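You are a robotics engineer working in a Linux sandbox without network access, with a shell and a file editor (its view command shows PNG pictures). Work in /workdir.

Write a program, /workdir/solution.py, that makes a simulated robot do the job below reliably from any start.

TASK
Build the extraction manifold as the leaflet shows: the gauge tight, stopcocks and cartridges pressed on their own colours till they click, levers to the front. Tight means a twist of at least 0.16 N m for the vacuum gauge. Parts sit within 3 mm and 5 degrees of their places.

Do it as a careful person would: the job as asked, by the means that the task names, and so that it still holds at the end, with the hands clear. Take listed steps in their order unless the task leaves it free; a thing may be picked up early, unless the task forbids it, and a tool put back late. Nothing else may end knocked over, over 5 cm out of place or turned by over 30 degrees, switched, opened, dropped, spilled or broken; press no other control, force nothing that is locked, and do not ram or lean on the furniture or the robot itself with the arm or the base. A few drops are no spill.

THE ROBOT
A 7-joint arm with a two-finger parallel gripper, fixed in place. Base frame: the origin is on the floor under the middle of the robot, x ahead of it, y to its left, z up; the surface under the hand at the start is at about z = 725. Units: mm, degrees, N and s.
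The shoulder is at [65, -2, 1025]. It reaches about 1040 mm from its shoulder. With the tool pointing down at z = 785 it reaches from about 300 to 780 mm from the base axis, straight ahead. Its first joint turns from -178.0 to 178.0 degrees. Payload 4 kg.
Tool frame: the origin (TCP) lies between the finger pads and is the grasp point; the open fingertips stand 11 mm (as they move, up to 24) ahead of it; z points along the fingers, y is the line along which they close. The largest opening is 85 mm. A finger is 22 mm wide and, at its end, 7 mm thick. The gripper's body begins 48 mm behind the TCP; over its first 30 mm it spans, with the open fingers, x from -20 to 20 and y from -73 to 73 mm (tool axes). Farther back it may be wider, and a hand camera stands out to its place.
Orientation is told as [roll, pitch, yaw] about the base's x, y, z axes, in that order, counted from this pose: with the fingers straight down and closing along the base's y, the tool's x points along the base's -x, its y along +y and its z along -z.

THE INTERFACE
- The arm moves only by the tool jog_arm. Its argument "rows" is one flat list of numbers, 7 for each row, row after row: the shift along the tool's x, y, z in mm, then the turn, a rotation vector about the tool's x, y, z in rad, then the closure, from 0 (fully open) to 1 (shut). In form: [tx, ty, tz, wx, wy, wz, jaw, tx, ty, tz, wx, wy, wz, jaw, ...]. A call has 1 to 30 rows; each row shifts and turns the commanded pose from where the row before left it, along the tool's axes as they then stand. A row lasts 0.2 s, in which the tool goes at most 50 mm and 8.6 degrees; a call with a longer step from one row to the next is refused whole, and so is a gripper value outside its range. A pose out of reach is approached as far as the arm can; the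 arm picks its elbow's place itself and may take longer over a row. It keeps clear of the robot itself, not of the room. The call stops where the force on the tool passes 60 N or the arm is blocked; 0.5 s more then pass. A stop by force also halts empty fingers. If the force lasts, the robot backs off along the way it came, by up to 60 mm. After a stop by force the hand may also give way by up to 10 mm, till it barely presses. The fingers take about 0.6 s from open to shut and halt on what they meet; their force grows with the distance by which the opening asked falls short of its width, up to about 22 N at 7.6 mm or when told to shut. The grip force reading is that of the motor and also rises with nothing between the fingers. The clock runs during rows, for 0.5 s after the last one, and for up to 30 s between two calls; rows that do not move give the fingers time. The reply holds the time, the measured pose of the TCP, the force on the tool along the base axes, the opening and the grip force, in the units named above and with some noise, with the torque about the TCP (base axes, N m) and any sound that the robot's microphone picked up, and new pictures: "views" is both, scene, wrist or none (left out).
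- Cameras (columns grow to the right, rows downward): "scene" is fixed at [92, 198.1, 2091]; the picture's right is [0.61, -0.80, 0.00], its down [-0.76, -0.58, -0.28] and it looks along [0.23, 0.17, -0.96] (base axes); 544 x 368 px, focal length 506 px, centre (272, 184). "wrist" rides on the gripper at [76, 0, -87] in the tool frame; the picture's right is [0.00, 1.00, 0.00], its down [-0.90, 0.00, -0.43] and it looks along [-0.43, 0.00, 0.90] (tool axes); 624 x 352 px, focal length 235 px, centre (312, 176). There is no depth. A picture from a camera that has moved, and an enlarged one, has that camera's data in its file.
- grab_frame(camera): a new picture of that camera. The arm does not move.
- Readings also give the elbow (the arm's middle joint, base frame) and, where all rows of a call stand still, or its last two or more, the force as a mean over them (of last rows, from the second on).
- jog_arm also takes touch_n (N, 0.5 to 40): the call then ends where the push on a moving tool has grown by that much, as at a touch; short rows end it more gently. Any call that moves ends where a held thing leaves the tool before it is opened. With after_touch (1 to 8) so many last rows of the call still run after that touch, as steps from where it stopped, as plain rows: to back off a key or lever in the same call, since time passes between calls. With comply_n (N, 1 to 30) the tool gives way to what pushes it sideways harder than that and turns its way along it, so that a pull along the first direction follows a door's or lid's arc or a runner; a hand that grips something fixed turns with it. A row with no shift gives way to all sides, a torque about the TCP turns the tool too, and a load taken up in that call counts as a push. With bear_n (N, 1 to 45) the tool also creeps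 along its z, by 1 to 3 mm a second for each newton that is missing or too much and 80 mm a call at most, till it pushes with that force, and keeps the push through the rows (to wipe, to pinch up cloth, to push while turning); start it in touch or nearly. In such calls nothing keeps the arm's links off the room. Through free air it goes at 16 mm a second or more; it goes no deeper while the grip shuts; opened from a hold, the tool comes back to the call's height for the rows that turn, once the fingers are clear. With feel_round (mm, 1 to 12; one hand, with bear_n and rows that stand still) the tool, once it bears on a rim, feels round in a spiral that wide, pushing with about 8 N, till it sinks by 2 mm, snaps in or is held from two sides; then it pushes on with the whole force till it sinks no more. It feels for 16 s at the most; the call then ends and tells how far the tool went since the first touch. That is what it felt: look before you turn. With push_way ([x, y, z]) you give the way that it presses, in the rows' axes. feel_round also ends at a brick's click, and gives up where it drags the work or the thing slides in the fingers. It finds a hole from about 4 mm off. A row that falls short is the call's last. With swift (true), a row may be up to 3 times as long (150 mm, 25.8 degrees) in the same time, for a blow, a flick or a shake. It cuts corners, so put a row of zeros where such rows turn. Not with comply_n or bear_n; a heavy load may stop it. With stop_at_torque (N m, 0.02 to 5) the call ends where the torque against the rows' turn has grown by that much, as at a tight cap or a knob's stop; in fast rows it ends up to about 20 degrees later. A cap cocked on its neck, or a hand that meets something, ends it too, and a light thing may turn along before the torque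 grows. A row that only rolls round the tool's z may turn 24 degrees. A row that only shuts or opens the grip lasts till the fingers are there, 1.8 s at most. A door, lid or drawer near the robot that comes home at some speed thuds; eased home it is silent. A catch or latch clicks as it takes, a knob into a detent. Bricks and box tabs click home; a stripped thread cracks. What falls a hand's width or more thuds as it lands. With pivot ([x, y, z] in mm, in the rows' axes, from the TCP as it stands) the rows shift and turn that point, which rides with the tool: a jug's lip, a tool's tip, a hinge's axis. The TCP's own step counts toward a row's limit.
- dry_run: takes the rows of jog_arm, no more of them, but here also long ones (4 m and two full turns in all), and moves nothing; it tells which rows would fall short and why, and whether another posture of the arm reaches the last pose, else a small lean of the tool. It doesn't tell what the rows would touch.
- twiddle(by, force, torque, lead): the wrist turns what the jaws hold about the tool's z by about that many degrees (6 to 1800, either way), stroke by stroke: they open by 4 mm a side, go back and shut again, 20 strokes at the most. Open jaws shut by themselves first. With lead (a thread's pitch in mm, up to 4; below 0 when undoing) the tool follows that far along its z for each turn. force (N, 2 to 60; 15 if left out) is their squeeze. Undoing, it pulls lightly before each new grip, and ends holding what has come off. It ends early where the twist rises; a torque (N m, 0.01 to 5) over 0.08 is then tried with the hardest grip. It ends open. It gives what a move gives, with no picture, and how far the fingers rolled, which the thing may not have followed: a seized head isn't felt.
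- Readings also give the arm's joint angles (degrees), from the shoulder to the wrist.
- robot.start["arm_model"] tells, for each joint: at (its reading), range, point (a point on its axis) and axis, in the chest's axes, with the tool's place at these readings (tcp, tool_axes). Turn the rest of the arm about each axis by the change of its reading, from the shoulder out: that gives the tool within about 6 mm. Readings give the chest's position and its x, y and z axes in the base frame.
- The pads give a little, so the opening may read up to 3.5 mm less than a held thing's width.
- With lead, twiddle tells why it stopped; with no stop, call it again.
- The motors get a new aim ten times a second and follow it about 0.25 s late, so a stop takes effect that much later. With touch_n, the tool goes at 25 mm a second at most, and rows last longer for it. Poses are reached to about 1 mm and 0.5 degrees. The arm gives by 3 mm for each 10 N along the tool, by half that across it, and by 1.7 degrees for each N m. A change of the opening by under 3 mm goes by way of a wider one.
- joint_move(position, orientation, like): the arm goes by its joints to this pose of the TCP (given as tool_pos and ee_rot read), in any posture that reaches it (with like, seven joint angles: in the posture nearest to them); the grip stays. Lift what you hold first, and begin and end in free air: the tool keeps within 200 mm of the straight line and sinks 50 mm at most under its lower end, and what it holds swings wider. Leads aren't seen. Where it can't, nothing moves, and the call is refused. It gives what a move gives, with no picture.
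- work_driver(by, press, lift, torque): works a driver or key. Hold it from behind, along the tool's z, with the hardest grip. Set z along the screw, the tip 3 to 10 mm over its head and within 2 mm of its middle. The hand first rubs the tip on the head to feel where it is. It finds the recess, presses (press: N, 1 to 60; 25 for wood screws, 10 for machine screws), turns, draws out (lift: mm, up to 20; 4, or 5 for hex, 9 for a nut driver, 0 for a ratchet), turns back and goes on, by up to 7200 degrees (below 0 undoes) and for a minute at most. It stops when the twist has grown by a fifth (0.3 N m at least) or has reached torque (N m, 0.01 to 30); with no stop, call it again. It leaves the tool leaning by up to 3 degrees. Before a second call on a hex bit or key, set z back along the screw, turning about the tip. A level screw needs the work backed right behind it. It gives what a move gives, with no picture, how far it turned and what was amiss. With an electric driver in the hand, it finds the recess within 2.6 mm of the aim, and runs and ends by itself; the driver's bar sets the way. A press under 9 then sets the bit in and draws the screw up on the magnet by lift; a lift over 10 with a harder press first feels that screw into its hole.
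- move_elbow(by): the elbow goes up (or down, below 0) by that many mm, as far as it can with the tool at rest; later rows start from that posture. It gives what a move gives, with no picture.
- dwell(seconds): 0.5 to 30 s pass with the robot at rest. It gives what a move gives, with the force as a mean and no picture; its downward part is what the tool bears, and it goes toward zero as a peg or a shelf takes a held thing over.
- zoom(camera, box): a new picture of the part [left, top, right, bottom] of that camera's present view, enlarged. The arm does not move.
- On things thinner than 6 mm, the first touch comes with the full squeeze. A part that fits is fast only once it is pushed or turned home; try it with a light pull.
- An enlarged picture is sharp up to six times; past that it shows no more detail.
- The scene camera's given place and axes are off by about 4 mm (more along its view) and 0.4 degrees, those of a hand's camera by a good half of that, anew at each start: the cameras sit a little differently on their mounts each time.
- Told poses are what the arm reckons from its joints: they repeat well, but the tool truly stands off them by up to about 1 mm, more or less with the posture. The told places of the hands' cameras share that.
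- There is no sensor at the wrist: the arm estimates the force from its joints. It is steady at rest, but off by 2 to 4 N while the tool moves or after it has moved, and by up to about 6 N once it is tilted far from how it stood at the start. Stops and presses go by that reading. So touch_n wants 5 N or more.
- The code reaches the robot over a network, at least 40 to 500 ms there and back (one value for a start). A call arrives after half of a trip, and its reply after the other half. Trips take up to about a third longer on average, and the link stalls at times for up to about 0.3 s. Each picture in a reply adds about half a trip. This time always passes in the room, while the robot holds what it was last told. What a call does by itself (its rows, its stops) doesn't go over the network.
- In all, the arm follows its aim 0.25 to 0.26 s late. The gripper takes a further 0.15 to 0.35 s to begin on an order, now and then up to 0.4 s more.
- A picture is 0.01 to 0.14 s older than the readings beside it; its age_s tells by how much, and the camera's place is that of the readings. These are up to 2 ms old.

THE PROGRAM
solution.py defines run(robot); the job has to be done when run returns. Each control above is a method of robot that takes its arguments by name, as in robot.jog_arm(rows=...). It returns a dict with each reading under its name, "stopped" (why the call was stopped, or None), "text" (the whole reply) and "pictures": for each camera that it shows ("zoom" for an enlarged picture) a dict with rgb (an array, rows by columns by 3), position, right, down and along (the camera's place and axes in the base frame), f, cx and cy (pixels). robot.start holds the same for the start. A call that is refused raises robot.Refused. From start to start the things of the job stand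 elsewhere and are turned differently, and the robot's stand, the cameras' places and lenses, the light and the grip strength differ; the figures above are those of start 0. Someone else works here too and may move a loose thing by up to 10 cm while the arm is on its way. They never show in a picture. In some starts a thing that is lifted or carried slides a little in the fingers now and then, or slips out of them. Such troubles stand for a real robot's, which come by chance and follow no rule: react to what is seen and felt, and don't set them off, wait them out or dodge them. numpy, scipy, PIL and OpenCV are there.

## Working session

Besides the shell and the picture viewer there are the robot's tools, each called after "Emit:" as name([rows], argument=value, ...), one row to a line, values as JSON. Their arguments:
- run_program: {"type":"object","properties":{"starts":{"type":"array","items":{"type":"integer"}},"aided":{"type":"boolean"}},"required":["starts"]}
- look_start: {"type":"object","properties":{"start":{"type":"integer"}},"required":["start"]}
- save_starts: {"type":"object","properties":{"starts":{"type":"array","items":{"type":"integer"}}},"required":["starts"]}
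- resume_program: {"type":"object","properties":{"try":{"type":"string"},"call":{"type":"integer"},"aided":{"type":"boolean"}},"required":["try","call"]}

Start 0 reads:
clock: 0.0
tool_pos: [251.2, 385.3, 1016.5]
ee_rot: [0.1, 0.1, 0.1]
force: [0.0, 0.0, 0.0]
moment: [0.0, 0.0, 0.0]
gripper_width: 85.2
grip_force: 0.0
joint angles: [62.7, 18.2, -0.9, 90.0, 0.2, 71.7, 116.4]
elbow: [125.0, 114.1, 1424.1]
chest position: [-0.1, 0.1, 1024.6]
chest axes: [[1.0, 0.0, 0.0], [0.0, 1.0, 0.0], [0.0, 0.0, 1.0]]
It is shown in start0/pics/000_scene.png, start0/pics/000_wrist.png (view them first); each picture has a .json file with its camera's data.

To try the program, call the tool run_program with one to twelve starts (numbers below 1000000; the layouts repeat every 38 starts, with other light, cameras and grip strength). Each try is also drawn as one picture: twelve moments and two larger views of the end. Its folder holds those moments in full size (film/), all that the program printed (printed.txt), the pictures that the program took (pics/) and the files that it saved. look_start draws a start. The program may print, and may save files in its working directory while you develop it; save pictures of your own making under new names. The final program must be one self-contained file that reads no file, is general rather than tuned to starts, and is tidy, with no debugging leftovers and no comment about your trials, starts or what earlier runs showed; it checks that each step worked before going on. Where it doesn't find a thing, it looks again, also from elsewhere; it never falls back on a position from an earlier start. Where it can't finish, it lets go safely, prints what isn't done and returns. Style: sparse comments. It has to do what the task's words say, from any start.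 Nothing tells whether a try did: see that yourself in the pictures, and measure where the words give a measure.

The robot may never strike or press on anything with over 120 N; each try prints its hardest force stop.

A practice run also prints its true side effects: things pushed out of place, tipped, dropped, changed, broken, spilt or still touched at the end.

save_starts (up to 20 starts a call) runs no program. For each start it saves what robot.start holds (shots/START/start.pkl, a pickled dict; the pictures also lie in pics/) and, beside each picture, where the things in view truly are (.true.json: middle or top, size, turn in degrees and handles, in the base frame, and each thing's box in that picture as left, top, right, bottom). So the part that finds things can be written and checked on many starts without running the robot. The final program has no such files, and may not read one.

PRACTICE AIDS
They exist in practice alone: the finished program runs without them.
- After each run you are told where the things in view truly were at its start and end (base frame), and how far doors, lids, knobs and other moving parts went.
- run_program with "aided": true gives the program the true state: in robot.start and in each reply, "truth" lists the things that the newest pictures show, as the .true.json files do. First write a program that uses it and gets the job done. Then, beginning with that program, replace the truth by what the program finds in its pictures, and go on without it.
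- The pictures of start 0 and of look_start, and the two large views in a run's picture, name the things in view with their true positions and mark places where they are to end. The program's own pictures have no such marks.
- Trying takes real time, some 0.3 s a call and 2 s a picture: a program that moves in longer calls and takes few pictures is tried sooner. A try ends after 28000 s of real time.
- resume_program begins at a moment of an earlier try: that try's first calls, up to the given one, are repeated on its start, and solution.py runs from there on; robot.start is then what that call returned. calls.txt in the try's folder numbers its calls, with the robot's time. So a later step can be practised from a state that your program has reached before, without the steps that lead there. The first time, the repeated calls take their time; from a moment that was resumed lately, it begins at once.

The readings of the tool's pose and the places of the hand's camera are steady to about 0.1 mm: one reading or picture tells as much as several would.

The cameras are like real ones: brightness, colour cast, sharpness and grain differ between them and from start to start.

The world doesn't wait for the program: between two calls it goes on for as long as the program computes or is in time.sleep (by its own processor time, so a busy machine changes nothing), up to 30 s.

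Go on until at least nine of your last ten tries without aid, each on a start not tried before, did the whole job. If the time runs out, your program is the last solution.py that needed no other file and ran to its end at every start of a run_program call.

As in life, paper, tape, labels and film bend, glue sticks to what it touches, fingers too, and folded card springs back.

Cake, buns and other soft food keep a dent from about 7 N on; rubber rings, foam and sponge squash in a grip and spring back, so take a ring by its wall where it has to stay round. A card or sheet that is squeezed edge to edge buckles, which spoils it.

```bash
cd /workdir; ls -laR . | head -50; cat start0/pics/*.json; nproc; free -g
```

```text
.:
total 16
drwxr-xr-x  4 agent agent 4096 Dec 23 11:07 .
drwxr-xr-x 22 root  root  4096 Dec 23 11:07 ..
drwxr-xr-x  2 agent agent 4096 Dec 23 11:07 pics
drwxr-xr-x  3 agent agent 4096 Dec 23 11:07 start0

./pics:
total 8
drwxr-xr-x 2 agent agent 4096 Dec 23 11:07 .
drwxr-xr-x 4 agent agent 4096 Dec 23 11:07 ..

./start0:
total 12
drwxr-xr-x 3 agent agent 4096 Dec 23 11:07 .
drwxr-xr-x 4 agent agent 4096 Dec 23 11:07 ..
drwxr-xr-x 2 agent agent 4096 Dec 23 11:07 pics

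./start0/pics:
total 644
drwxr-xr-x 2 agent agent   4096 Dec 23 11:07 .
drwxr-xr-x 3 agent agent   4096 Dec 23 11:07 ..
-rw-r--r-- 1 agent agent    193 Jan  1  1970 000_scene.json
-rw-r--r-- 1 agent agent 275733 Jan  1  1970 000_scene.png
-rw-r--r-- 1 agent agent    194 Jan  1  1970 000_wrist.json
-rw-r--r-- 1 agent agent 363811 Jan  1  1970 000_wrist.png
{"position": [92.0, 198.1, 2091.0], "right": [0.6066, -0.795, 0.0], "down": [-0.762, -0.5815, -0.2849], "along": [0.2265, 0.1728, -0.9586], "f": 505.5, "cx": 272.0, "cy": 184.0, "age_s": 0.113}{"position": [175.3, 384.6, 1104.3], "right": [-0.0001, 1.0, 0.0007], "down": [0.9031, -0.0003, 0.4296], "along": [0.4296, 0.0006, -0.9031], "f": 234.6, "cx": 312.0, "cy": 176.0, "age_s": 0.101}2
               total        used        free      shared  buff/cache   available
Mem:               3           0           3           0           0           3
Swap:              0           0           0
```

View /workdir/start0/pics/000_scene.png

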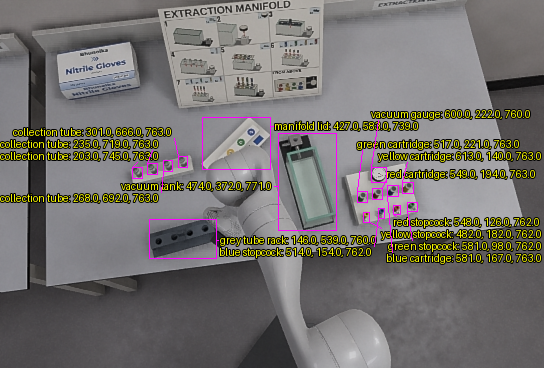

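View /workdir/start0/pics/000_wrist.png

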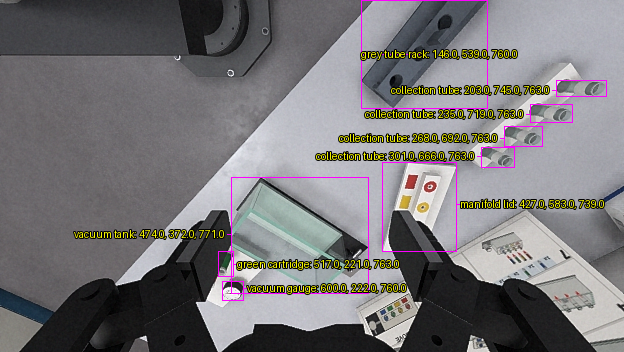

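Emit:
save_starts(starts=[0,1,2,3,4,5,6,7,8,9,10,11,12,13,14,15,16,17,18,19])

```text
shots/0: start.pkl, pics/000_scene.true.json, pics/000_wrist.true.json
shots/1: start.pkl, pics/000_scene.true.json, pics/000_wrist.true.json
shots/2: start.pkl, pics/000_scene.true.json, pics/000_wrist.true.json
shots/3: start.pkl, pics/000_scene.true.json, pics/000_wrist.true.json
shots/4: start.pkl, pics/000_scene.true.json, pics/000_wrist.true.json
shots/5: start.pkl, pics/000_scene.true.json, pics/000_wrist.true.json
shots/6: start.pkl, pics/000_scene.true.json, pics/000_wrist.true.json
shots/7: start.pkl, pics/000_scene.true.json, pics/000_wrist.true.json
shots/8: start.pkl, pics/000_scene.true.json, pics/000_wrist.true.json
shots/9: start.pkl, pics/000_scene.true.json, pics/000_wrist.true.json
shots/10: start.pkl, pics/000_scene.true.json, pics/000_wrist.true.json
shots/11: start.pkl, pics/000_scene.true.json, pics/000_wrist.true.json
shots/12: start.pkl, pics/000_scene.true.json, pics/000_wrist.true.json
shots/13: start.pkl, pics/000_scene.true.json, pics/000_wrist.true.json
shots/14: start.pkl, pics/000_scene.true.json, pics/000_wrist.true.json
shots/15: start.pkl, pics/000_scene.true.json, pics/000_wrist.true.json
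shots/16: start.pkl, pics/000_scene.true.json, pics/000_wrist.true.json
shots/17: start.pkl, pics/000_scene.true.json, pics/000_wrist.true.json
shots/18: start.pkl, pics/000_scene.true.json, pics/000_wrist.true.json
shots/19: start.pkl, pics/000_scene.true.json, pics/000_wrist.true.json
```

```bash
cd /workdir; cat > solution.py <<'E'
import numpy as np
from PIL import Image
def run(robot):
    print(robot.start.keys())
    for k,v in robot.start.items():
        if k!='pictures': print(k,v)
    for i,b in enumerate([[150,0,335,115],[160,10,250,70],[240,5,330,65],[165,50,255,110],[240,40,330,100],[335,155,435,245],[260,125,350,235],[195,110,285,175],[120,145,230,260]]):
        r=robot.zoom(camera='scene',box=b)
        print(r['text'])
E
```

```text
(no output)
```

Emit:
run_program(starts=[0], aided=true)

```text
start 0: the program ran to its end; ended at 3 s after 9 calls; force stops 0; side effects: none; picture: runs/002_start0/film.png
truly, at the start (base frame, mm): vacuum tank middle [474.0, 372.0, 771.0], turned 52.0 degrees; grey tube rack middle [146.0, 539.0, 760.0], turned -37.0 degrees; collection tube middle [203.0, 745.0, 763.0], turned -38.0 degrees; collection tube middle [235.0, 719.0, 763.0], turned -38.0 degrees; collection tube middle [268.0, 692.0, 763.0], turned -38.0 degrees; collection tube middle [301.0, 666.0, 763.0], turned -38.0 degrees; manifold lid middle [427.0, 583.0, 739.0], turned -5.0 degrees; red stopcock middle [548.0, 126.0, 762.0], turned -25.0 degrees; red cartridge middle [549.0, 194.0, 763.0], turned -40.0 degrees; yellow stopcock middle [482.0, 182.0, 762.0], turned -60.0 degrees; yellow cartridge middle [613.0, 140.0, 763.0], turned -40.0 degrees; green stopcock middle [581.0, 98.0, 762.0], turned -10.0 degrees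; green cartridge middle [517.0, 221.0, 763.0], turned -40.0 degrees; blue stopcock middle [514.0, 154.0, 762.0], turned -50.0 degrees; blue cartridge middle [581.0, 167.0, 763.0], turned -40.0 degrees; vacuum gauge middle [600.0, 222.0, 760.0], turned -40.0 degrees
truly, at the end (base frame, mm): vacuum tank middle [474.0, 372.0, 771.0], turned 52.0 degrees; grey tube rack middle [146.0, 539.0, 760.0], turned -37.0 degrees; collection tube middle [203.0, 745.0, 763.0], turned -38.0 degrees; collection tube middle [235.0, 719.0, 763.0], turned -38.0 degrees; collection tube middle [268.0, 692.0, 763.0], turned -38.0 degrees; collection tube middle [301.0, 666.0, 763.0], turned -38.0 degrees; manifold lid middle [427.0, 583.0, 739.0], turned -5.0 degrees; red stopcock middle [548.0, 126.0, 762.0], turned -25.0 degrees; red cartridge middle [549.0, 194.0, 763.0], turned -40.0 degrees; yellow stopcock middle [482.0, 182.0, 762.0], turned -60.0 degrees; yellow cartridge middle [613.0, 140.0, 763.0], turned -40.0 degrees; green stopcock middle [581.0, 98.0, 762.0], turned -10.0 degrees; green cartridge middle [517.0, 221.0, 763.0], turned -40.0 degrees; blue stopcock middle [514.0, 154.0, 762.0], turned -50.0 degrees; blue cartridge middle [581.0, 167.0, 763.0], turned -40.0 degrees; vacuum gauge middle [600.0, 222.0, 760.0], turned -40.0 degrees
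0, 84.0, 28.0], 'yaw': -5.0, 'tilt': 0, 'foot_top_z': [725.0, 753.0]}, {'name': 'red stopcock', 'centre': [548.0, 126.0, 762.0], 'size': [13.0, 22.0, 34.0], 'yaw': -25.0, 'tilt': 0, 'foot_top_z': [745.0, 779.0]}, {'name': 'red cartridge', 'centre': [549.0, 194.0, 763.0], 'size': [19.0, 19.0, 70.0], 'yaw': -40.0, 'tilt': 0, 'foot_top_z': [728.0, 798.0]}, {'name': 'yellow stopcock', 'centre': [482.0, 182.0, 762.0], 'size': [13.0, 22.0, 34.0], 'yaw': -60.0, 'tilt': 0, 'foot_top_z': [745.0, 779.0]}, {'name': 'yellow cartridge', 'centre': [613.0, 140.0, 763.0], 'size': [19.0, 19.0, 70.0], 'yaw': -40.0, 'tilt': 0, 'foot_top_z': [728.0, 798.0]}, {'name': 'green stopcock', 'centre': [581.0, 98.0, 762.0], 'size': [13.0, 22.0, 34.0], 'yaw': -10.0, 'tilt': 0, 'foot_top_z': [745.0, 779.0]}, {'name': 'green cartridge', 'centre': [517.0, 221.0, 763.0], 'size': [19.0, 19.0, 70.0], 'yaw': -40.0, 'tilt': 0, 'foot_top_z': [728.0, 798.0]}, {'name': 'blue stopcock', 'centre': [514.0, 154.0, 762.0], 'size': [13.0, 22.0, 34.0], 'yaw': -50.0, 'tilt': 0, 'foot_top_z': [745.0, 779.0]}, {'name': 'blue cartridge', 'centre': [581.0, 167.0, 763.0], 'size': [19.0, 19.0, 70.0], 'yaw': -40.0, 'tilt': 0, 'foot_top_z': [728.0, 798.0]}, {'name': 'vacuum gauge', 'centre': [600.0, 222.0, 760.0], 'size': [40.0, 40.0, 32.0], 'yaw': -40.0, 'tilt': 0, 'foot_top_z': [744.0, 776.0]}]
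arm_model {'at': [62.69, 18.23, -0.94, 90.01, 0.23, 71.75, 116.4], 'range': [[-175.0, 175.0], [-126.0, 126.0], [-175.0, 175.0], [2.0, 145.0], [-175.0, 175.0], [-117.0, 117.0], [-175.0, 175.0]], 'point': [[60.0, 0.0, -128.4], [64.8, -2.5, 0.0], [100.6, 53.1, 199.8], [125.1, 114.4, 399.7], [207.2, 294.7, 334.5], [251.7, 384.9, 301.3], [251.3, 385.2, 133.9]], 'axis': [[0.0, 0.0, 1.0], [-0.8885, 0.4589, 0.0], [-0.1436, -0.278, -0.9498], [-0.8955, 0.445, 0.0051], [-0.4212, -0.8513, 0.3129], [-0.8961, 0.4439, 0.0014], [0.0011, -0.0009, 1.0]], 'slides': [False, False, False, False, False, False, False], 'tcp': [251.2, 385.3, -8.2], 'tool_axes': [[-1.0, -0.0009, 0.0011], [-0.0009, 1.0, 0.0009], [-0.0011, 0.0009, -1.0]]}
2.94 times; it has an f, cx and cy of its own
6.04 times; it has an f, cx and cy of its own
6.04 times; it has an f, cx and cy of its own
6.04 times; it has an f, cx and cy of its own
6.04 times; it has an f, cx and cy of its own
4.09 times; it has an f, cx and cy of its own
3.35 times; it has an f, cx and cy of its own
5.66 times; it has an f, cx and cy of its own
3.20 times; it has an f, cx and cy of its own
```

```bash
cd /workdir; ls -R runs/002_start0; cat runs/002_start0/printed.txt | cut -c1-3000; cat shots/0/pics/000_scene.true.json; python3 -c "import cv2,scipy,numpy,sys;print(cv2.__version__,scipy.__version__,numpy.__version__,sys.version)"; pip list 2>/dev/null
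```

```text
runs/002_start0:
calls.txt
film
film.png
pics
printed.txt
solution.py

runs/002_start0/film:
00_0s.png
01_0s.png
02_0s.png
03_0s.png
04_0s.png
05_0s.png
06_3s.png
07_3s.png
08_3s.png
09_3s.png
10_3s.png
11_3s.png

runs/002_start0/pics:
000_scene.json
000_scene.png
000_wrist.json
000_wrist.png
001_zoom.json
001_zoom.png
002_zoom.json
002_zoom.png
003_zoom.json
003_zoom.png
004_zoom.json
004_zoom.png
005_zoom.json
005_zoom.png
006_zoom.json
006_zoom.png
007_zoom.json
007_zoom.png
008_zoom.json
008_zoom.png
009_zoom.json
009_zoom.png
dict_keys(['stopped', 'text', 'clock', 'tool_pos', 'ee_rot', 'force', 'moment', 'gripper_width', 'grip_force', 'joint angles', 'elbow', 'chest position', 'chest axes', 'truth', 'pictures', 'arm_model'])
stopped None
text clock: 0.0
tool_pos: [251.2, 385.3, 1016.5]
ee_rot: [0.1, 0.1, 0.1]
force: [0.0, 0.0, 0.0]
moment: [0.0, 0.0, 0.0]
gripper_width: 85.2
grip_force: 0.0
joint angles: [62.7, 18.2, -0.9, 90.0, 0.2, 71.7, 116.4]
elbow: [125.0, 114.1, 1424.1]
chest position: [-0.1, 0.1, 1024.6]
chest axes: [[1.0, 0.0, 0.0], [0.0, 1.0, 0.0], [0.0, 0.0, 1.0]]
clock 0.0
tool_pos [251.2, 385.3, 1016.5]
ee_rot [0.1, 0.1, 0.1]
force [0.0, 0.0, 0.0]
moment [0.0, 0.0, 0.0]
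gripper_width 85.2
grip_force 0.0
joint angles [62.7, 18.2, -0.9, 90.0, 0.2, 71.7, 116.4]
elbow [125.0, 114.1, 1424.1]
chest position [-0.1, 0.1, 1024.6]
chest axes [[1.0, 0.0, 0.0], [0.0, 1.0, 0.0], [0.0, 0.0, 1.0]]
truth [{'name': 'vacuum tank', 'centre': [474.0, 372.0, 771.0], 'size': [266.0, 88.0, 93.0], 'yaw': 52.0, 'tilt': 0, 'foot_top_z': [725.0, 818.0]}, {'name': 'grey tube rack', 'centre': [146.0, 539.0, 760.0], 'size': [178.0, 66.0, 71.0], 'yaw': -37.0, 'tilt': 0, 'foot_top_z': [725.0, 796.0]}, {'name': 'collection tube', 'centre': [203.0, 745.0, 763.0], 'size': [16.0, 16.0, 66.0], 'yaw': -38.0, 'tilt': 0, 'foot_top_z': [730.0, 796.0]}, {'name': 'collection tube', 'centre': [235.0, 719.0, 763.0], 'size': [16.0, 16.0, 66.0], 'yaw': -38.0, 'tilt': 0, 'foot_top_z': [730.0, 796.0]}, {'name': 'collection tube', 'centre': [268.0, 692.0, 763.0], 'size': [16.0, 16.0, 66.0], 'yaw': -38.0, 'tilt': 0, 'foot_top_z': [730.0, 796.0]}, {'name': 'collection tube', 'centre': [301.0, 666.0, 763.0], 'size': [16.0, 16.0, 66.0], 'yaw': -38.0, 'tilt': 0, 'foot_top_z': [730.0, 796.0]}, {'name': 'manifold lid', 'centre': [427.0, 583.0, 739.0], 'size': [196.0, 84.0, 28.0], 'yaw': -5.0, 'tilt': 0, 'foot_top_z': [725.0, 753.0]}, {'name': 'red stopcock', 'centre': [548.0, 126.0, 762.0], 'size': [13.0, 22.0, 34.0], 'yaw': -25.0, 'tilt': 0, 'foot_top_z': [745.0, 779.0]}, {'name': 'red cartridge', 'centre': [549.0, 194.0, 763.0], 'size': [19.0, 19.0, 70.0], 'yaw': -40.0, 'tilt': 0, 'foot_top_z': [728.0, 798.0]}, {'name': 'yellow stopcock', 'centre': [482.0, 182.0, 762.0], 'size': [13.0, 22.0, 34.0], 'yaw': -60.0, 'tilt': 0, 'foot_top_z': [745.0, 779.0]}, {'name': 'yellow cartridge', 'centre': [613.0, 140.0, 763.0], 'size': [19.0, 19.0, 70.0], 'yaw': -40.0, 'tilt': 0, 'foot_top_z': [728.0, 798.0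]}, {'name': 'green stopcock', 'centre': [581.0, 98.0, 762.0], 'size': [13.0, 22.0, 34.0], 'yaw': -10.0, 'tilt': 0, 'foot_top_z': [745.0, 779.0]}, {'name': 'green cartridge', 'centre': [517.0, 221.0, 763.0], 'size': [19.0, 19.0, 70.0], 'yaw': -40.0, 'tilt': 0, 'foot_top_z': [728.0, 798.0]}, {'name': 'blue stopcock', 'centre': [514.0, 154.0, 762.0], 'size': [13.0, 22.0, 34.0], 'yaw': -50.0, 'tilt': 0, 'foot_top_z': [745.0, 779.0]}, {'name': 'blue cartridge', 'centre': [581.0, 167.0, 763.0], 'size': [19.0, 19.0, 70.0], 'yaw': -40.0, 'tilt': 0, 'foot_top_z': [728.0, 798.0]}, {'name': 'vacuum gauge', 'centre': [600.0, 222.0, 760.0], 'size': [40.0, 40.0, 32.0], 'yaw': -40.0, 'tilt': 0, 'foot_top_z': [744.0, 776.0]}]
arm_model {'at': [62.69, 18.23, -0.94, 90.01, 0.23, 71.75, 116.4], 'range': [[-175.0, 175.0], [-126.0, 126.0], [-175.0, 175.0], [2.0, 145.0], [-175.0, 175.0], [-117.0, 117.0], [-175.0, 175.0]], 'point': [[60.0, 0.0, -128.4], [64.8, -2.5, 0.0], [100.6, 53.1, 199.8], [125.1, 114.4, 399.7], [207.2, 294.7, 334.5], [251.7, 384.9, 301.3], [251.3, 385.2, 133.9]], 'axis': [[0.0, 0.0, 1.0], [-0.8885, 0.4589, 0.0], [-0.1436, -0.278, -0.9498], [-0.8955, 0.445, 0.0051], [-0.4212, -0.8513, 0.3129], [-0.8961, 0.4439, 0.0014], [0.0011, -0.0009, 1.0]], 'slides': [False, False, False, False, False, False, False], 'tcp': [251.2, 385.3, -8.2], 'tool_axes': [[-1.0, -0.0009, 0.0011], [-0.0009, 1.0, 0.0009], [-0.0011, 0.0009, -1.0]]}
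2.94 times; it has an f, cx and cy of its own
6.04 times; it has an f, cx and cy of its own
6.04 times; it has an f, cx and cy of its own
6.04 times; it has an f, cx and cy of its own
6.04 times; it has an f, cx and cy of its own
4.09 times; it has an f, cx and cy of its own
3.35 times; it has an f, cx and cy of its own
5.66 times; it has an f, cx and cy of its own
3.20 times; it has an f, cx and cy of its own
{"time_s": 0.0, "things": [{"name": "vacuum tank", "centre": [474.0, 372.0, 771.0], "size": [266.0, 88.0, 93.0], "yaw": 52.0, "tilt": 0, "foot_top_z": [725.0, 818.0], "box": [278, 133, 336, 230]}, {"name": "grey tube rack", "centre": [146.0, 539.0, 760.0], "size": [178.0, 66.0, 71.0], "yaw": -37.0, "tilt": 0, "foot_top_z": [725.0, 796.0], "box": [149, 219, 216, 258]}, {"name": "collection tube", "centre": [203.0, 745.0, 763.0], "size": [16.0, 16.0, 66.0], "yaw": -38.0, "tilt": 0, "foot_top_z": [730.0, 796.0], "box": [132, 167, 142, 178]}, {"name": "collection tube", "centre": [235.0, 719.0, 763.0], "size": [16.0, 16.0, 66.0], "yaw": -38.0, "tilt": 0, "foot_top_z": [730.0, 796.0], "box": [147, 163, 157, 174]}, {"name": "collection tube", "centre": [268.0, 692.0, 763.0], "size": [16.0, 16.0, 66.0], "yaw": -38.0, "tilt": 0, "foot_top_z": [730.0, 796.0], "box": [163, 160, 172, 171]}, {"name": "collection tube", "centre": [301.0, 666.0, 763.0], "size": [16.0, 16.0, 66.0], "yaw": -38.0, "tilt": 0, "foot_top_z": [730.0, 796.0], "box": [178, 156, 187, 167]}, {"name": "manifold lid", "centre": [427.0, 583.0, 739.0], "size": [196.0, 84.0, 28.0], "yaw": -5.0, "tilt": 0, "foot_top_z": [725.0, 753.0], "box": [202, 117, 270, 169]}, {"name": "red stopcock", "centre": [548.0, 126.0, 762.0], "size": [13.0, 22.0, 34.0], "yaw": -25.0, "tilt": 0, "foot_top_z": [745.0, 779.0], "box": [393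, 205, 400, 214]}, {"name": "red cartridge", "centre": [549.0, 194.0, 763.0], "size": [19.0, 19.0, 70.0], "yaw": -40.0, "tilt": 0, "foot_top_z": [728.0, 798.0], "box": [372, 188, 382, 199]}, {"name": "yellow stopcock", "centre": [482.0, 182.0, 762.0], "size": [13.0, 22.0, 34.0], "yaw": -60.0, "tilt": 0, "foot_top_z": [745.0, 779.0], "box": [363, 212, 369, 222]}, {"name": "yellow cartridge", "centre": [613.0, 140.0, 763.0], "size": [19.0, 19.0, 70.0], "yaw": -40.0, "tilt": 0, "foot_top_z": [728.0, 798.0], "box": [402, 182, 413, 193]}, {"name": "green stopcock", "centre": [581.0, 98.0, 762.0], "size": [13.0, 22.0, 34.0], "yaw": -10.0, "tilt": 0, "foot_top_z": [745.0, 779.0], "box": [407, 202, 417, 211]}, {"name": "green cartridge", "centre": [517.0, 221.0, 763.0], "size": [19.0, 19.0, 70.0], "yaw": -40.0, "tilt": 0, "foot_top_z": [728.0, 798.0], "box": [357, 191, 367, 202]}, {"name": "blue stopcock", "centre": [514.0, 154.0, 762.0], "size": [13.0, 22.0, 34.0], "yaw": -50.0, "tilt": 0, "foot_top_z": [745.0, 779.0], "box": [378, 208, 384, 218]}, {"name": "blue cartridge", "centre": [581.0, 167.0, 763.0], "size": [19.0, 19.0, 70.0], "yaw": -40.0, "tilt": 0, "foot_top_z": [728.0, 798.0], "box": [387, 185, 398, 196]}, {"name": "vacuum gauge", "centre": [600.0, 222.0, 760.0], "size": [40.0, 40.0, 32.0], "yaw": -40.0, "tilt": 0, "foot_top_z": [744.0, 776.0], "box": [371, 167, 386, 182]}]}4.12.0 1.16.1 2.3.5 3.13.15 (main, Aug  5 2026, 12:25:43) [GCC 15.3.0]
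```

View /workdir/runs/002_start0/pics/001_zoom.png

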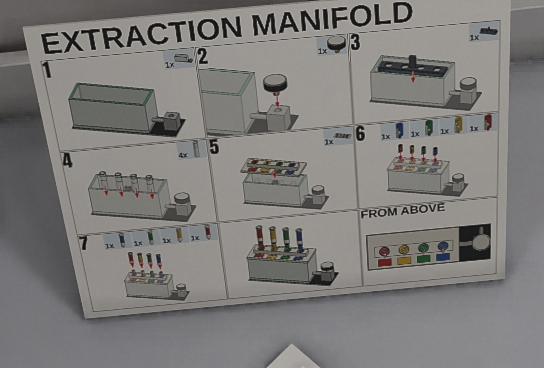

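```bash
cd /workdir; mkdir -p tmp; cat > mont.py <<'E'
import sys
from PIL import Image, ImageDraw
def mont(files,out,cols=2,scale=1.0):
    ims=[Image.open(f).convert('RGB') for f in files]
    ims=[i.resize((int(i.width*scale),int(i.height*scale)),Image.LANCZOS) for i in ims]
    w=max(i.width for i in ims);h=max(i.height for i in ims)
    rows=(len(ims)+cols-1)//cols
    M=Image.new('RGB',(w*cols,h*rows))
    for k,i in enumerate(ims):
        M.paste(i,(k%cols*w,k//cols*h))
        ImageDraw.Draw(M).text((k%cols*w+2,k//cols*h+2),'/'.join(files[k].split('/')[-3:]).replace('/pics',''),fill=(255,255,0))
    M.save(out)
if __name__=='__main__':
    mont(sys.argv[4:],sys.argv[1],int(sys.argv[2]),float(sys.argv[3]))
E
python3 mont.py tmp/a.png 2 1.5 runs/002_start0/pics/00[2-5]_zoom.png; python3 mont.py tmp/b.png 2 1.5 runs/002_start0/pics/00[6-9]_zoom.png
```

```text
(no output)
```

View /workdir/tmp/a.png

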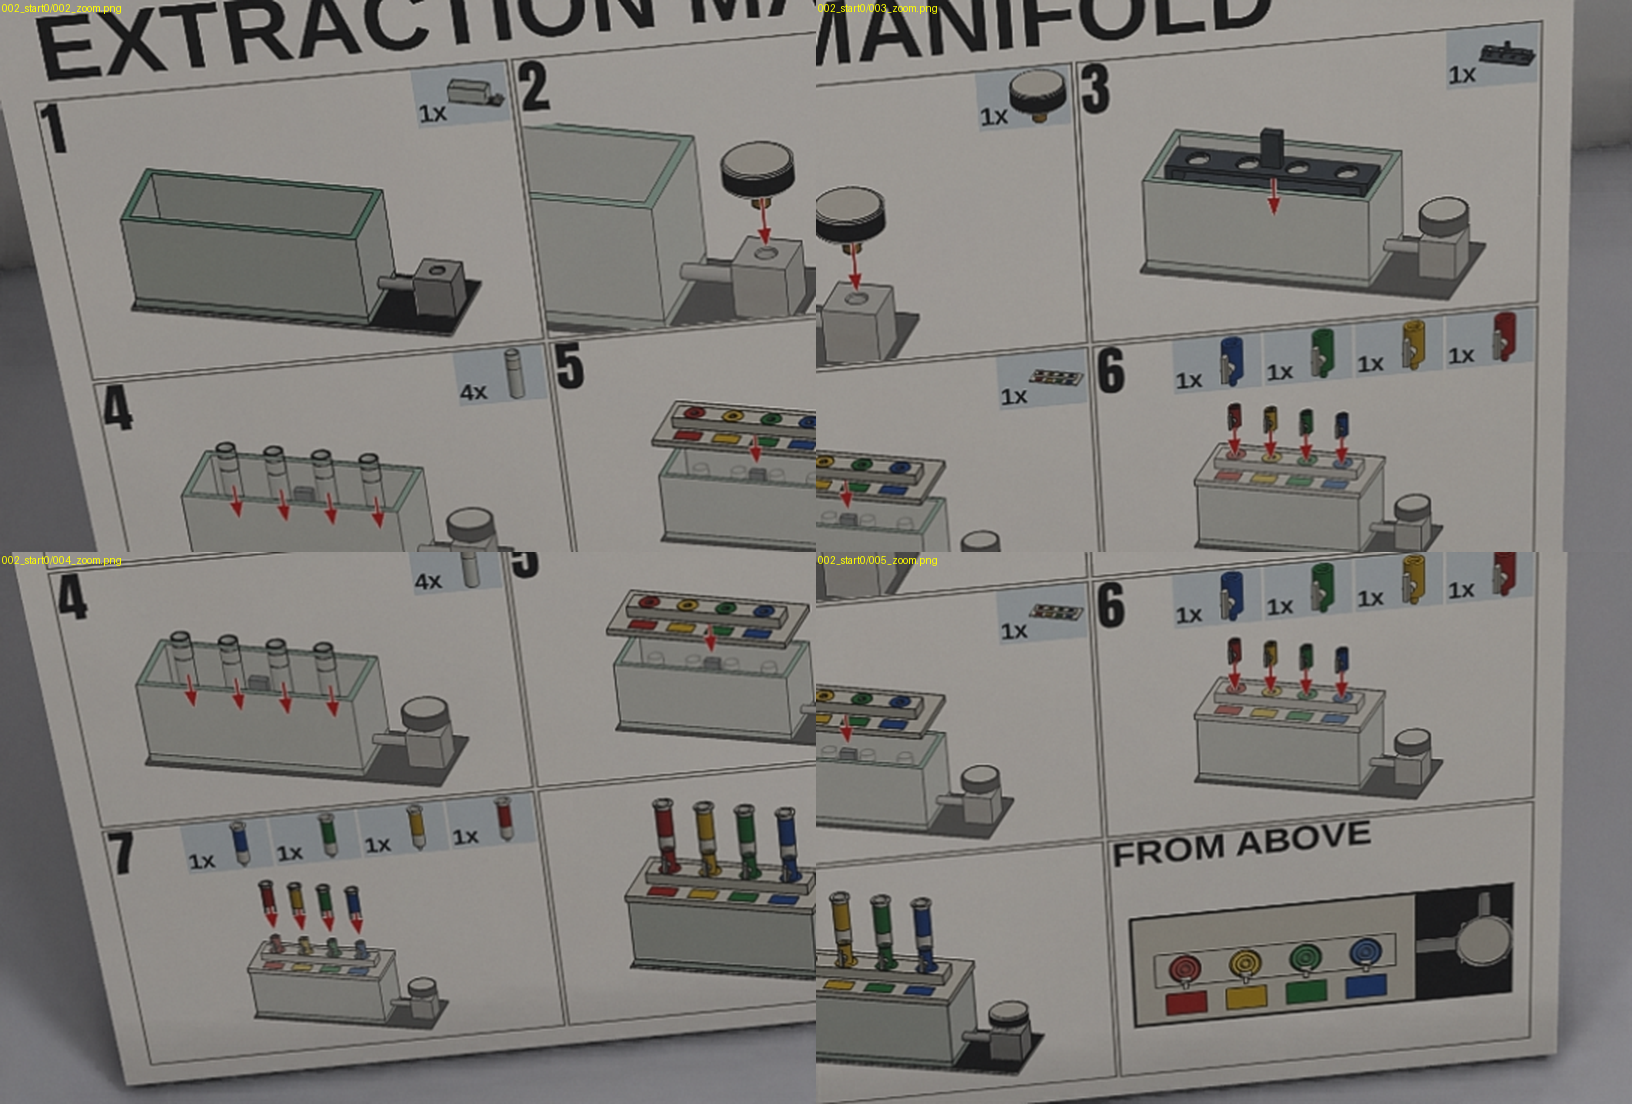

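View /workdir/tmp/b.png

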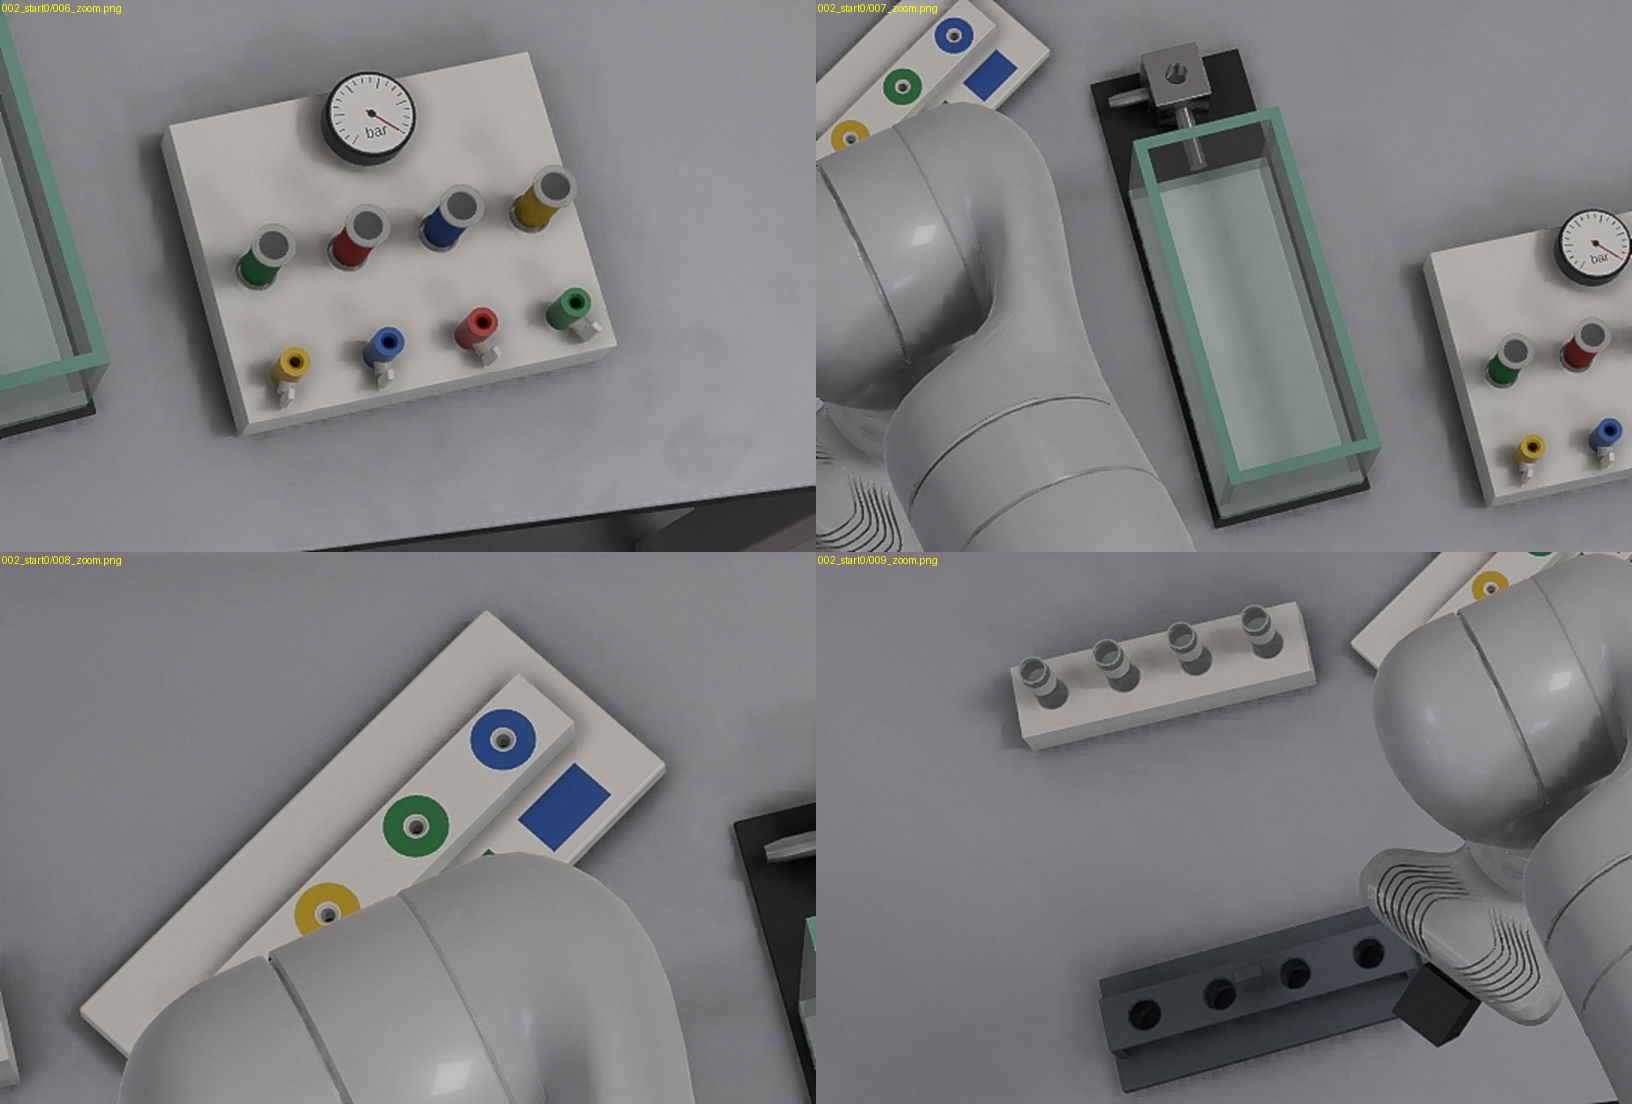

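```bash
cd /workdir; python3 mont.py tmp/a.png 3 1 shots/{1,2,3,4,5,6,7,8,9}/pics/000_scene.png;python3 mont.py tmp/b.png 3 1 shots/{10,11,12,13,14,15,16,17,18}/pics/000_scene.png
cat > tmp/s.py <<'E'
import json,pickle,numpy as np
for s in range(20):
    st=pickle.load(open(f'shots/{s}/start.pkl','rb'))
    T=json.load(open(f'shots/{s}/pics/000_scene.true.json'))['things']
    p=st['pictures']['scene']
    print(s,st['tool_pos'],st['ee_rot'],st['joint angles'],st['chest position'],'cam',p['position'],p['along'],p['f'],st['pictures']['wrist']['f'],p['rgb'].shape)
    print('   ',' | '.join(f"{t['name'].split()[-1][:5]} {int(t['centre'][0])},{int(t['centre'][1])} {t['yaw']:.0f} {[int(x) for x in t['size']]} {t['foot_top_z'][0]:.0f}" for t in T if any(k in t['name'] for k in ['tank','rack','lid','gauge'])), len(T))
E
python3 tmp/s.py
```

```text
0 [251.2, 385.3, 1016.5] [0.1, 0.1, 0.1] [62.7, 18.2, -0.9, 90.0, 0.2, 71.7, 116.4] [-0.1, 0.1, 1024.6] cam [  92.   198.1 2091. ] [ 0.2265  0.1728 -0.9586] 505.5 234.6 (368, 544, 3)
    tank 474,372 52 [266, 88, 93] 725 | rack 146,539 -37 [178, 66, 71] 725 | lid 427,583 -5 [196, 84, 28] 725 | gauge 600,222 -40 [40, 40, 32] 744 16
1 [449.6, 97.1, 1030.4] [0.0, 0.0, 0.0] [-29.3, 25.5, -63.5, 91.9, 23.2, 77.2, 142.7] [0.2, 0.0, 1025.0] cam [  32.7  382.6 1871.4] [ 0.1767  0.0328 -0.9837] 444.0 234.6 (368, 544, 3)
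    tank 318,547 134 [266, 88, 93] 725 | rack 197,361 147 [178, 66, 71] 725 | lid 193,777 64 [196, 84, 28] 725 | gauge 541,219 -37 [40, 40, 32] 744 16
2 [348.0, 239.4, 995.1] [0.0, 0.0, 0.1] [28.8, 12.8, -13.2, 102.2, 3.2, 65.3, 137.1] [0.1, 0.0, 1025.0] cam [ 256.3   24.7 2144.9] [ 0.0057  0.3069 -0.9517] 505.5 234.6 (368, 544, 3)
    tank 348,455 124 [266, 88, 93] 725 | rack 29,613 -43 [178, 66, 71] 725 | lid 195,793 -116 [196, 84, 28] 725 | gauge 545,313 -33 [40, 40, 32] 744 16
3 [435.3, 148.3, 1065.5] [0.0, 0.0, 0.0] [-20.9, 23.4, -62.3, 86.5, 20.8, 82.6, 137.9] [0.1, 0.0, 1024.8] cam [-415.7  471.  1865.1] [ 0.5849 -0.077  -0.8074] 505.5 234.6 (368, 544, 3)
    tank 480,381 -145 [266, 88, 93] 725 | rack 92,536 -47 [178, 66, 71] 725 | lid 283,435 -146 [196, 84, 28] 725 | gauge 651,281 -53 [40, 40, 32] 744 16
4 [434.8, 163.4, 1017.9] [0.0, 0.0, 0.0] [-5.8, 19.9, -40.0, 92.7, 13.3, 72.3, 143.4] [-0.0, 0.0, 1024.9] cam [ 200.1  310.6 1791.9] [ 0.1018  0.161  -0.9817] 481.8 234.6 (368, 544, 3)
    tank 362,492 -170 [266, 88, 93] 725 | rack -4,659 -51 [178, 66, 71] 725 | lid 269,796 -73 [196, 84, 28] 725 | gauge 610,359 -41 [40, 40, 32] 744 16
5 [35.1, 457.8, 1013.9] [-0.1, 0.0, -0.1] [92.9, 22.1, 0.0, 84.7, 0.0, 73.3, 87.0] [-0.2, -0.1, 1024.8] cam [ 219.6  351.8 1828.1] [ 0.1163  0.1283 -0.9849] 505.5 234.6 (368, 544, 3)
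    tank 368,447 -21 [266, 88, 93] 725 | rack 17,647 -65 [178, 66, 71] 725 | lid 257,704 -31 [196, 84, 28] 725 | gauge 686,352 -24 [40, 40, 32] 744 16
6 [427.4, -170.4, 1061.7] [0.0, -0.1, 0.0] [6.7, 15.0, 41.8, 89.4, -10.2, 79.3, -143.9] [0.1, 0.1, 1024.8] cam [ 272.9  268.1 1733.5] [ 0.1123 -0.2152 -0.9701] 388.1 234.6 (368, 544, 3)
    tank 518,-44 -2 [266, 88, 93] 725 | rack 422,144 -174 [178, 66, 71] 725 | lid 582,160 -90 [196, 84, 28] 725 | gauge 453,-220 -83 [40, 40, 32] 744 16
7 [439.4, 134.3, 1087.1] [0.0, 0.0, 0.1] [-24.5, 24.0, -66.3, 83.3, 21.9, 86.9, 138.9] [-0.2, 0.0, 1024.8] cam [ 218.   313.9 1830.6] [ 0.1124  0.0688 -0.9913] 404.1 234.6 (368, 544, 3)
    tank 414,436 -82 [266, 88, 93] 725 | rack 100,491 -36 [178, 66, 71] 725 | lid 281,716 -129 [196, 84, 28] 725 | gauge 598,266 -25 [40, 40, 32] 744 16
8 [459.0, 26.2, 1044.3] [-0.1, -0.1, 0.2] [-39.8, 24.3, -63.6, 90.3, 22.2, 79.1, 154.2] [-0.1, -0.1, 1024.7] cam [ 236.6  274.  1864.8] [ 0.0936  0.0988 -0.9907] 411.6 234.6 (368, 544, 3)
    tank 443,480 42 [266, 88, 93] 725 | rack 57,698 146 [178, 66, 71] 725 | lid 271,800 -11 [196, 84, 28] 725 | gauge 554,229 -47 [40, 40, 32] 744 16
9 [134.4, 439.3, 1043.2] [-0.1, 0.0, 0.1] [77.0, 19.5, -4.6, 83.3, 1.6, 77.4, 98.4] [0.1, -0.0, 1024.8] cam [  59.4  425.2 1787.6] [ 0.235  -0.0022 -0.972 ] 410.6 234.6 (368, 544, 3)
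    tank 440,467 -126 [266, 88, 93] 725 | rack 91,564 -37 [178, 66, 71] 725 | lid 291,747 122 [196, 84, 28] 725 | gauge 612,330 -15 [40, 40, 32] 744 16
10 [454.3, 70.5, 1059.7] [0.0, 0.0, 0.0] [-33.8, 24.1, -64.7, 87.9, 21.9, 81.9, 147.9] [-0.1, 0.2, 1024.9] cam [  36.1  456.8 1803. ] [ 0.281  -0.0641 -0.9576] 417.9 234.6 (368, 544, 3)
    tank 340,320 96 [266, 88, 93] 725 | rack 43,484 155 [178, 66, 71] 725 | lid 271,692 -30 [196, 84, 28] 725 | gauge 655,290 -38 [40, 40, 32] 744 16
11 [543.4, 13.6, 1005.9] [0.0, -0.1, -0.1] [-28.2, 34.7, -52.3, 79.5, 27.4, 78.8, 155.7] [-0.1, -0.1, 1025.0] cam [4.2150e+02 1.7000e+00 1.8861e+03] [ 0.1275  0.1349 -0.9826] 358.3 234.6 (368, 544, 3)
    tank 639,161 -9 [266, 88, 93] 725 | rack 832,239 -92 [178, 66, 71] 725 | lid 762,503 -53 [196, 84, 28] 725 | gauge 684,-178 -73 [40, 40, 32] 744 16
12 [448.9, 100.2, 1035.5] [0.0, 0.0, 0.0] [-28.9, 25.2, -63.6, 91.2, 23.0, 78.0, 142.5] [0.1, 0.2, 1024.9] cam [  39.7  149.7 1887.7] [ 0.2005  0.1835 -0.9624] 505.5 234.6 (368, 544, 3)
    tank 252,441 35 [266, 88, 93] 725 | rack 21,486 -44 [178, 66, 71] 725 | lid 138,763 71 [196, 84, 28] 725 | gauge 539,141 -47 [40, 40, 32] 744 16
13 [454.0, 281.6, 1074.1] [0.0, 0.0, 0.0] [27.1, 24.8, -13.8, 70.3, 5.7, 85.6, 140.0] [-0.1, 0.1, 1024.8] cam [  50.3  221.3 1785.9] [ 0.2095  0.2418 -0.9474] 505.5 234.6 (368, 544, 3)
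    tank 231,436 -171 [266, 88, 93] 725 | rack -24,532 -40 [178, 66, 71] 725 | lid 231,829 -146 [196, 84, 28] 725 | gauge 517,317 -71 [40, 40, 32] 744 16
14 [182.5, 421.8, 1039.7] [0.0, 0.0, 0.0] [73.7, 18.6, 0.1, 85.1, 0.0, 76.3, 106.4] [-0.1, -0.1, 1024.9] cam [ 125.7  370.7 1754.4] [ 0.1323  0.0238 -0.9909] 333.7 234.6 (368, 544, 3)
    tank 316,339 48 [266, 88, 93] 725 | rack 107,446 139 [178, 66, 71] 725 | lid 245,626 -176 [196, 84, 28] 725 | gauge 521,289 -50 [40, 40, 32] 744 16
15 [231.5, 397.0, 992.9] [0.0, -0.2, 0.0] [61.2, 19.9, -7.3, 92.4, 2.9, 67.8, 110.8] [0.1, -0.2, 1024.8] cam [ 140.1  404.6 1786.4] [ 0.0496  0.1657 -0.9849] 495.1 234.6 (368, 544, 3)
    tank 232,517 -146 [266, 88, 93] 725 | rack -29,641 -45 [178, 66, 71] 725 | lid 149,790 92 [196, 84, 28] 725 | gauge 476,442 -41 [40, 40, 32] 744 16
16 [470.2, 272.8, 1004.0] [0.1, 0.0, 0.0] [25.0, 27.7, -13.6, 78.8, 6.4, 74.2, 141.1] [-0.0, 0.1, 1024.9] cam [  41.4  296.4 1760.6] [ 0.1358  0.1966 -0.971 ] 479.8 234.6 (368, 544, 3)
    tank 310,424 -121 [266, 88, 93] 725 | rack -36,582 -48 [178, 66, 71] 725 | lid 176,569 107 [196, 84, 28] 725 | gauge 511,291 -63 [40, 40, 32] 744 16
17 [314.3, 336.3, 1013.7] [0.0, 0.0, 0.0] [51.5, 17.3, -1.7, 91.9, 0.6, 70.8, 126.8] [0.1, -0.0, 1024.7] cam [ 367.2  321.4 1867.9] [ 0.1808 -0.105  -0.9779] 397.6 234.6 (368, 544, 3)
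    tank 609,185 70 [266, 88, 93] 725 | rack 475,489 -102 [178, 66, 71] 725 | lid 745,522 -39 [196, 84, 28] 725 | gauge 604,-133 -101 [40, 40, 32] 744 16
18 [477.3, 260.1, 1025.7] [0.0, -0.1, 0.0] [21.9, 27.1, -16.1, 76.0, 7.4, 77.8, 142.2] [0.2, 0.2, 1024.7] cam [   5.   392.9 1725.8] [ 0.3287  0.0117 -0.9444] 350.5 234.6 (368, 544, 3)
    tank 377,442 -124 [266, 88, 93] 725 | rack 71,537 -38 [178, 66, 71] 725 | lid 225,656 146 [196, 84, 28] 725 | gauge 529,324 -49 [40, 40, 32] 744 16
19 [183.4, 420.9, 1041.5] [0.0, 0.0, 0.0] [73.4, 18.4, -0.1, 85.0, 0.1, 76.6, 106.5] [-0.1, -0.0, 1024.9] cam [ 368.3 -655.6 2175.8] [-0.0049  0.6445 -0.7646] 505.5 234.6 (368, 544, 3)
    tank 349,537 175 [266, 88, 93] 725 | rack 28,636 -41 [178, 66, 71] 725 | lid 179,859 0 [196, 84, 28] 725 | gauge 625,307 -52 [40, 40, 32] 744 16
```

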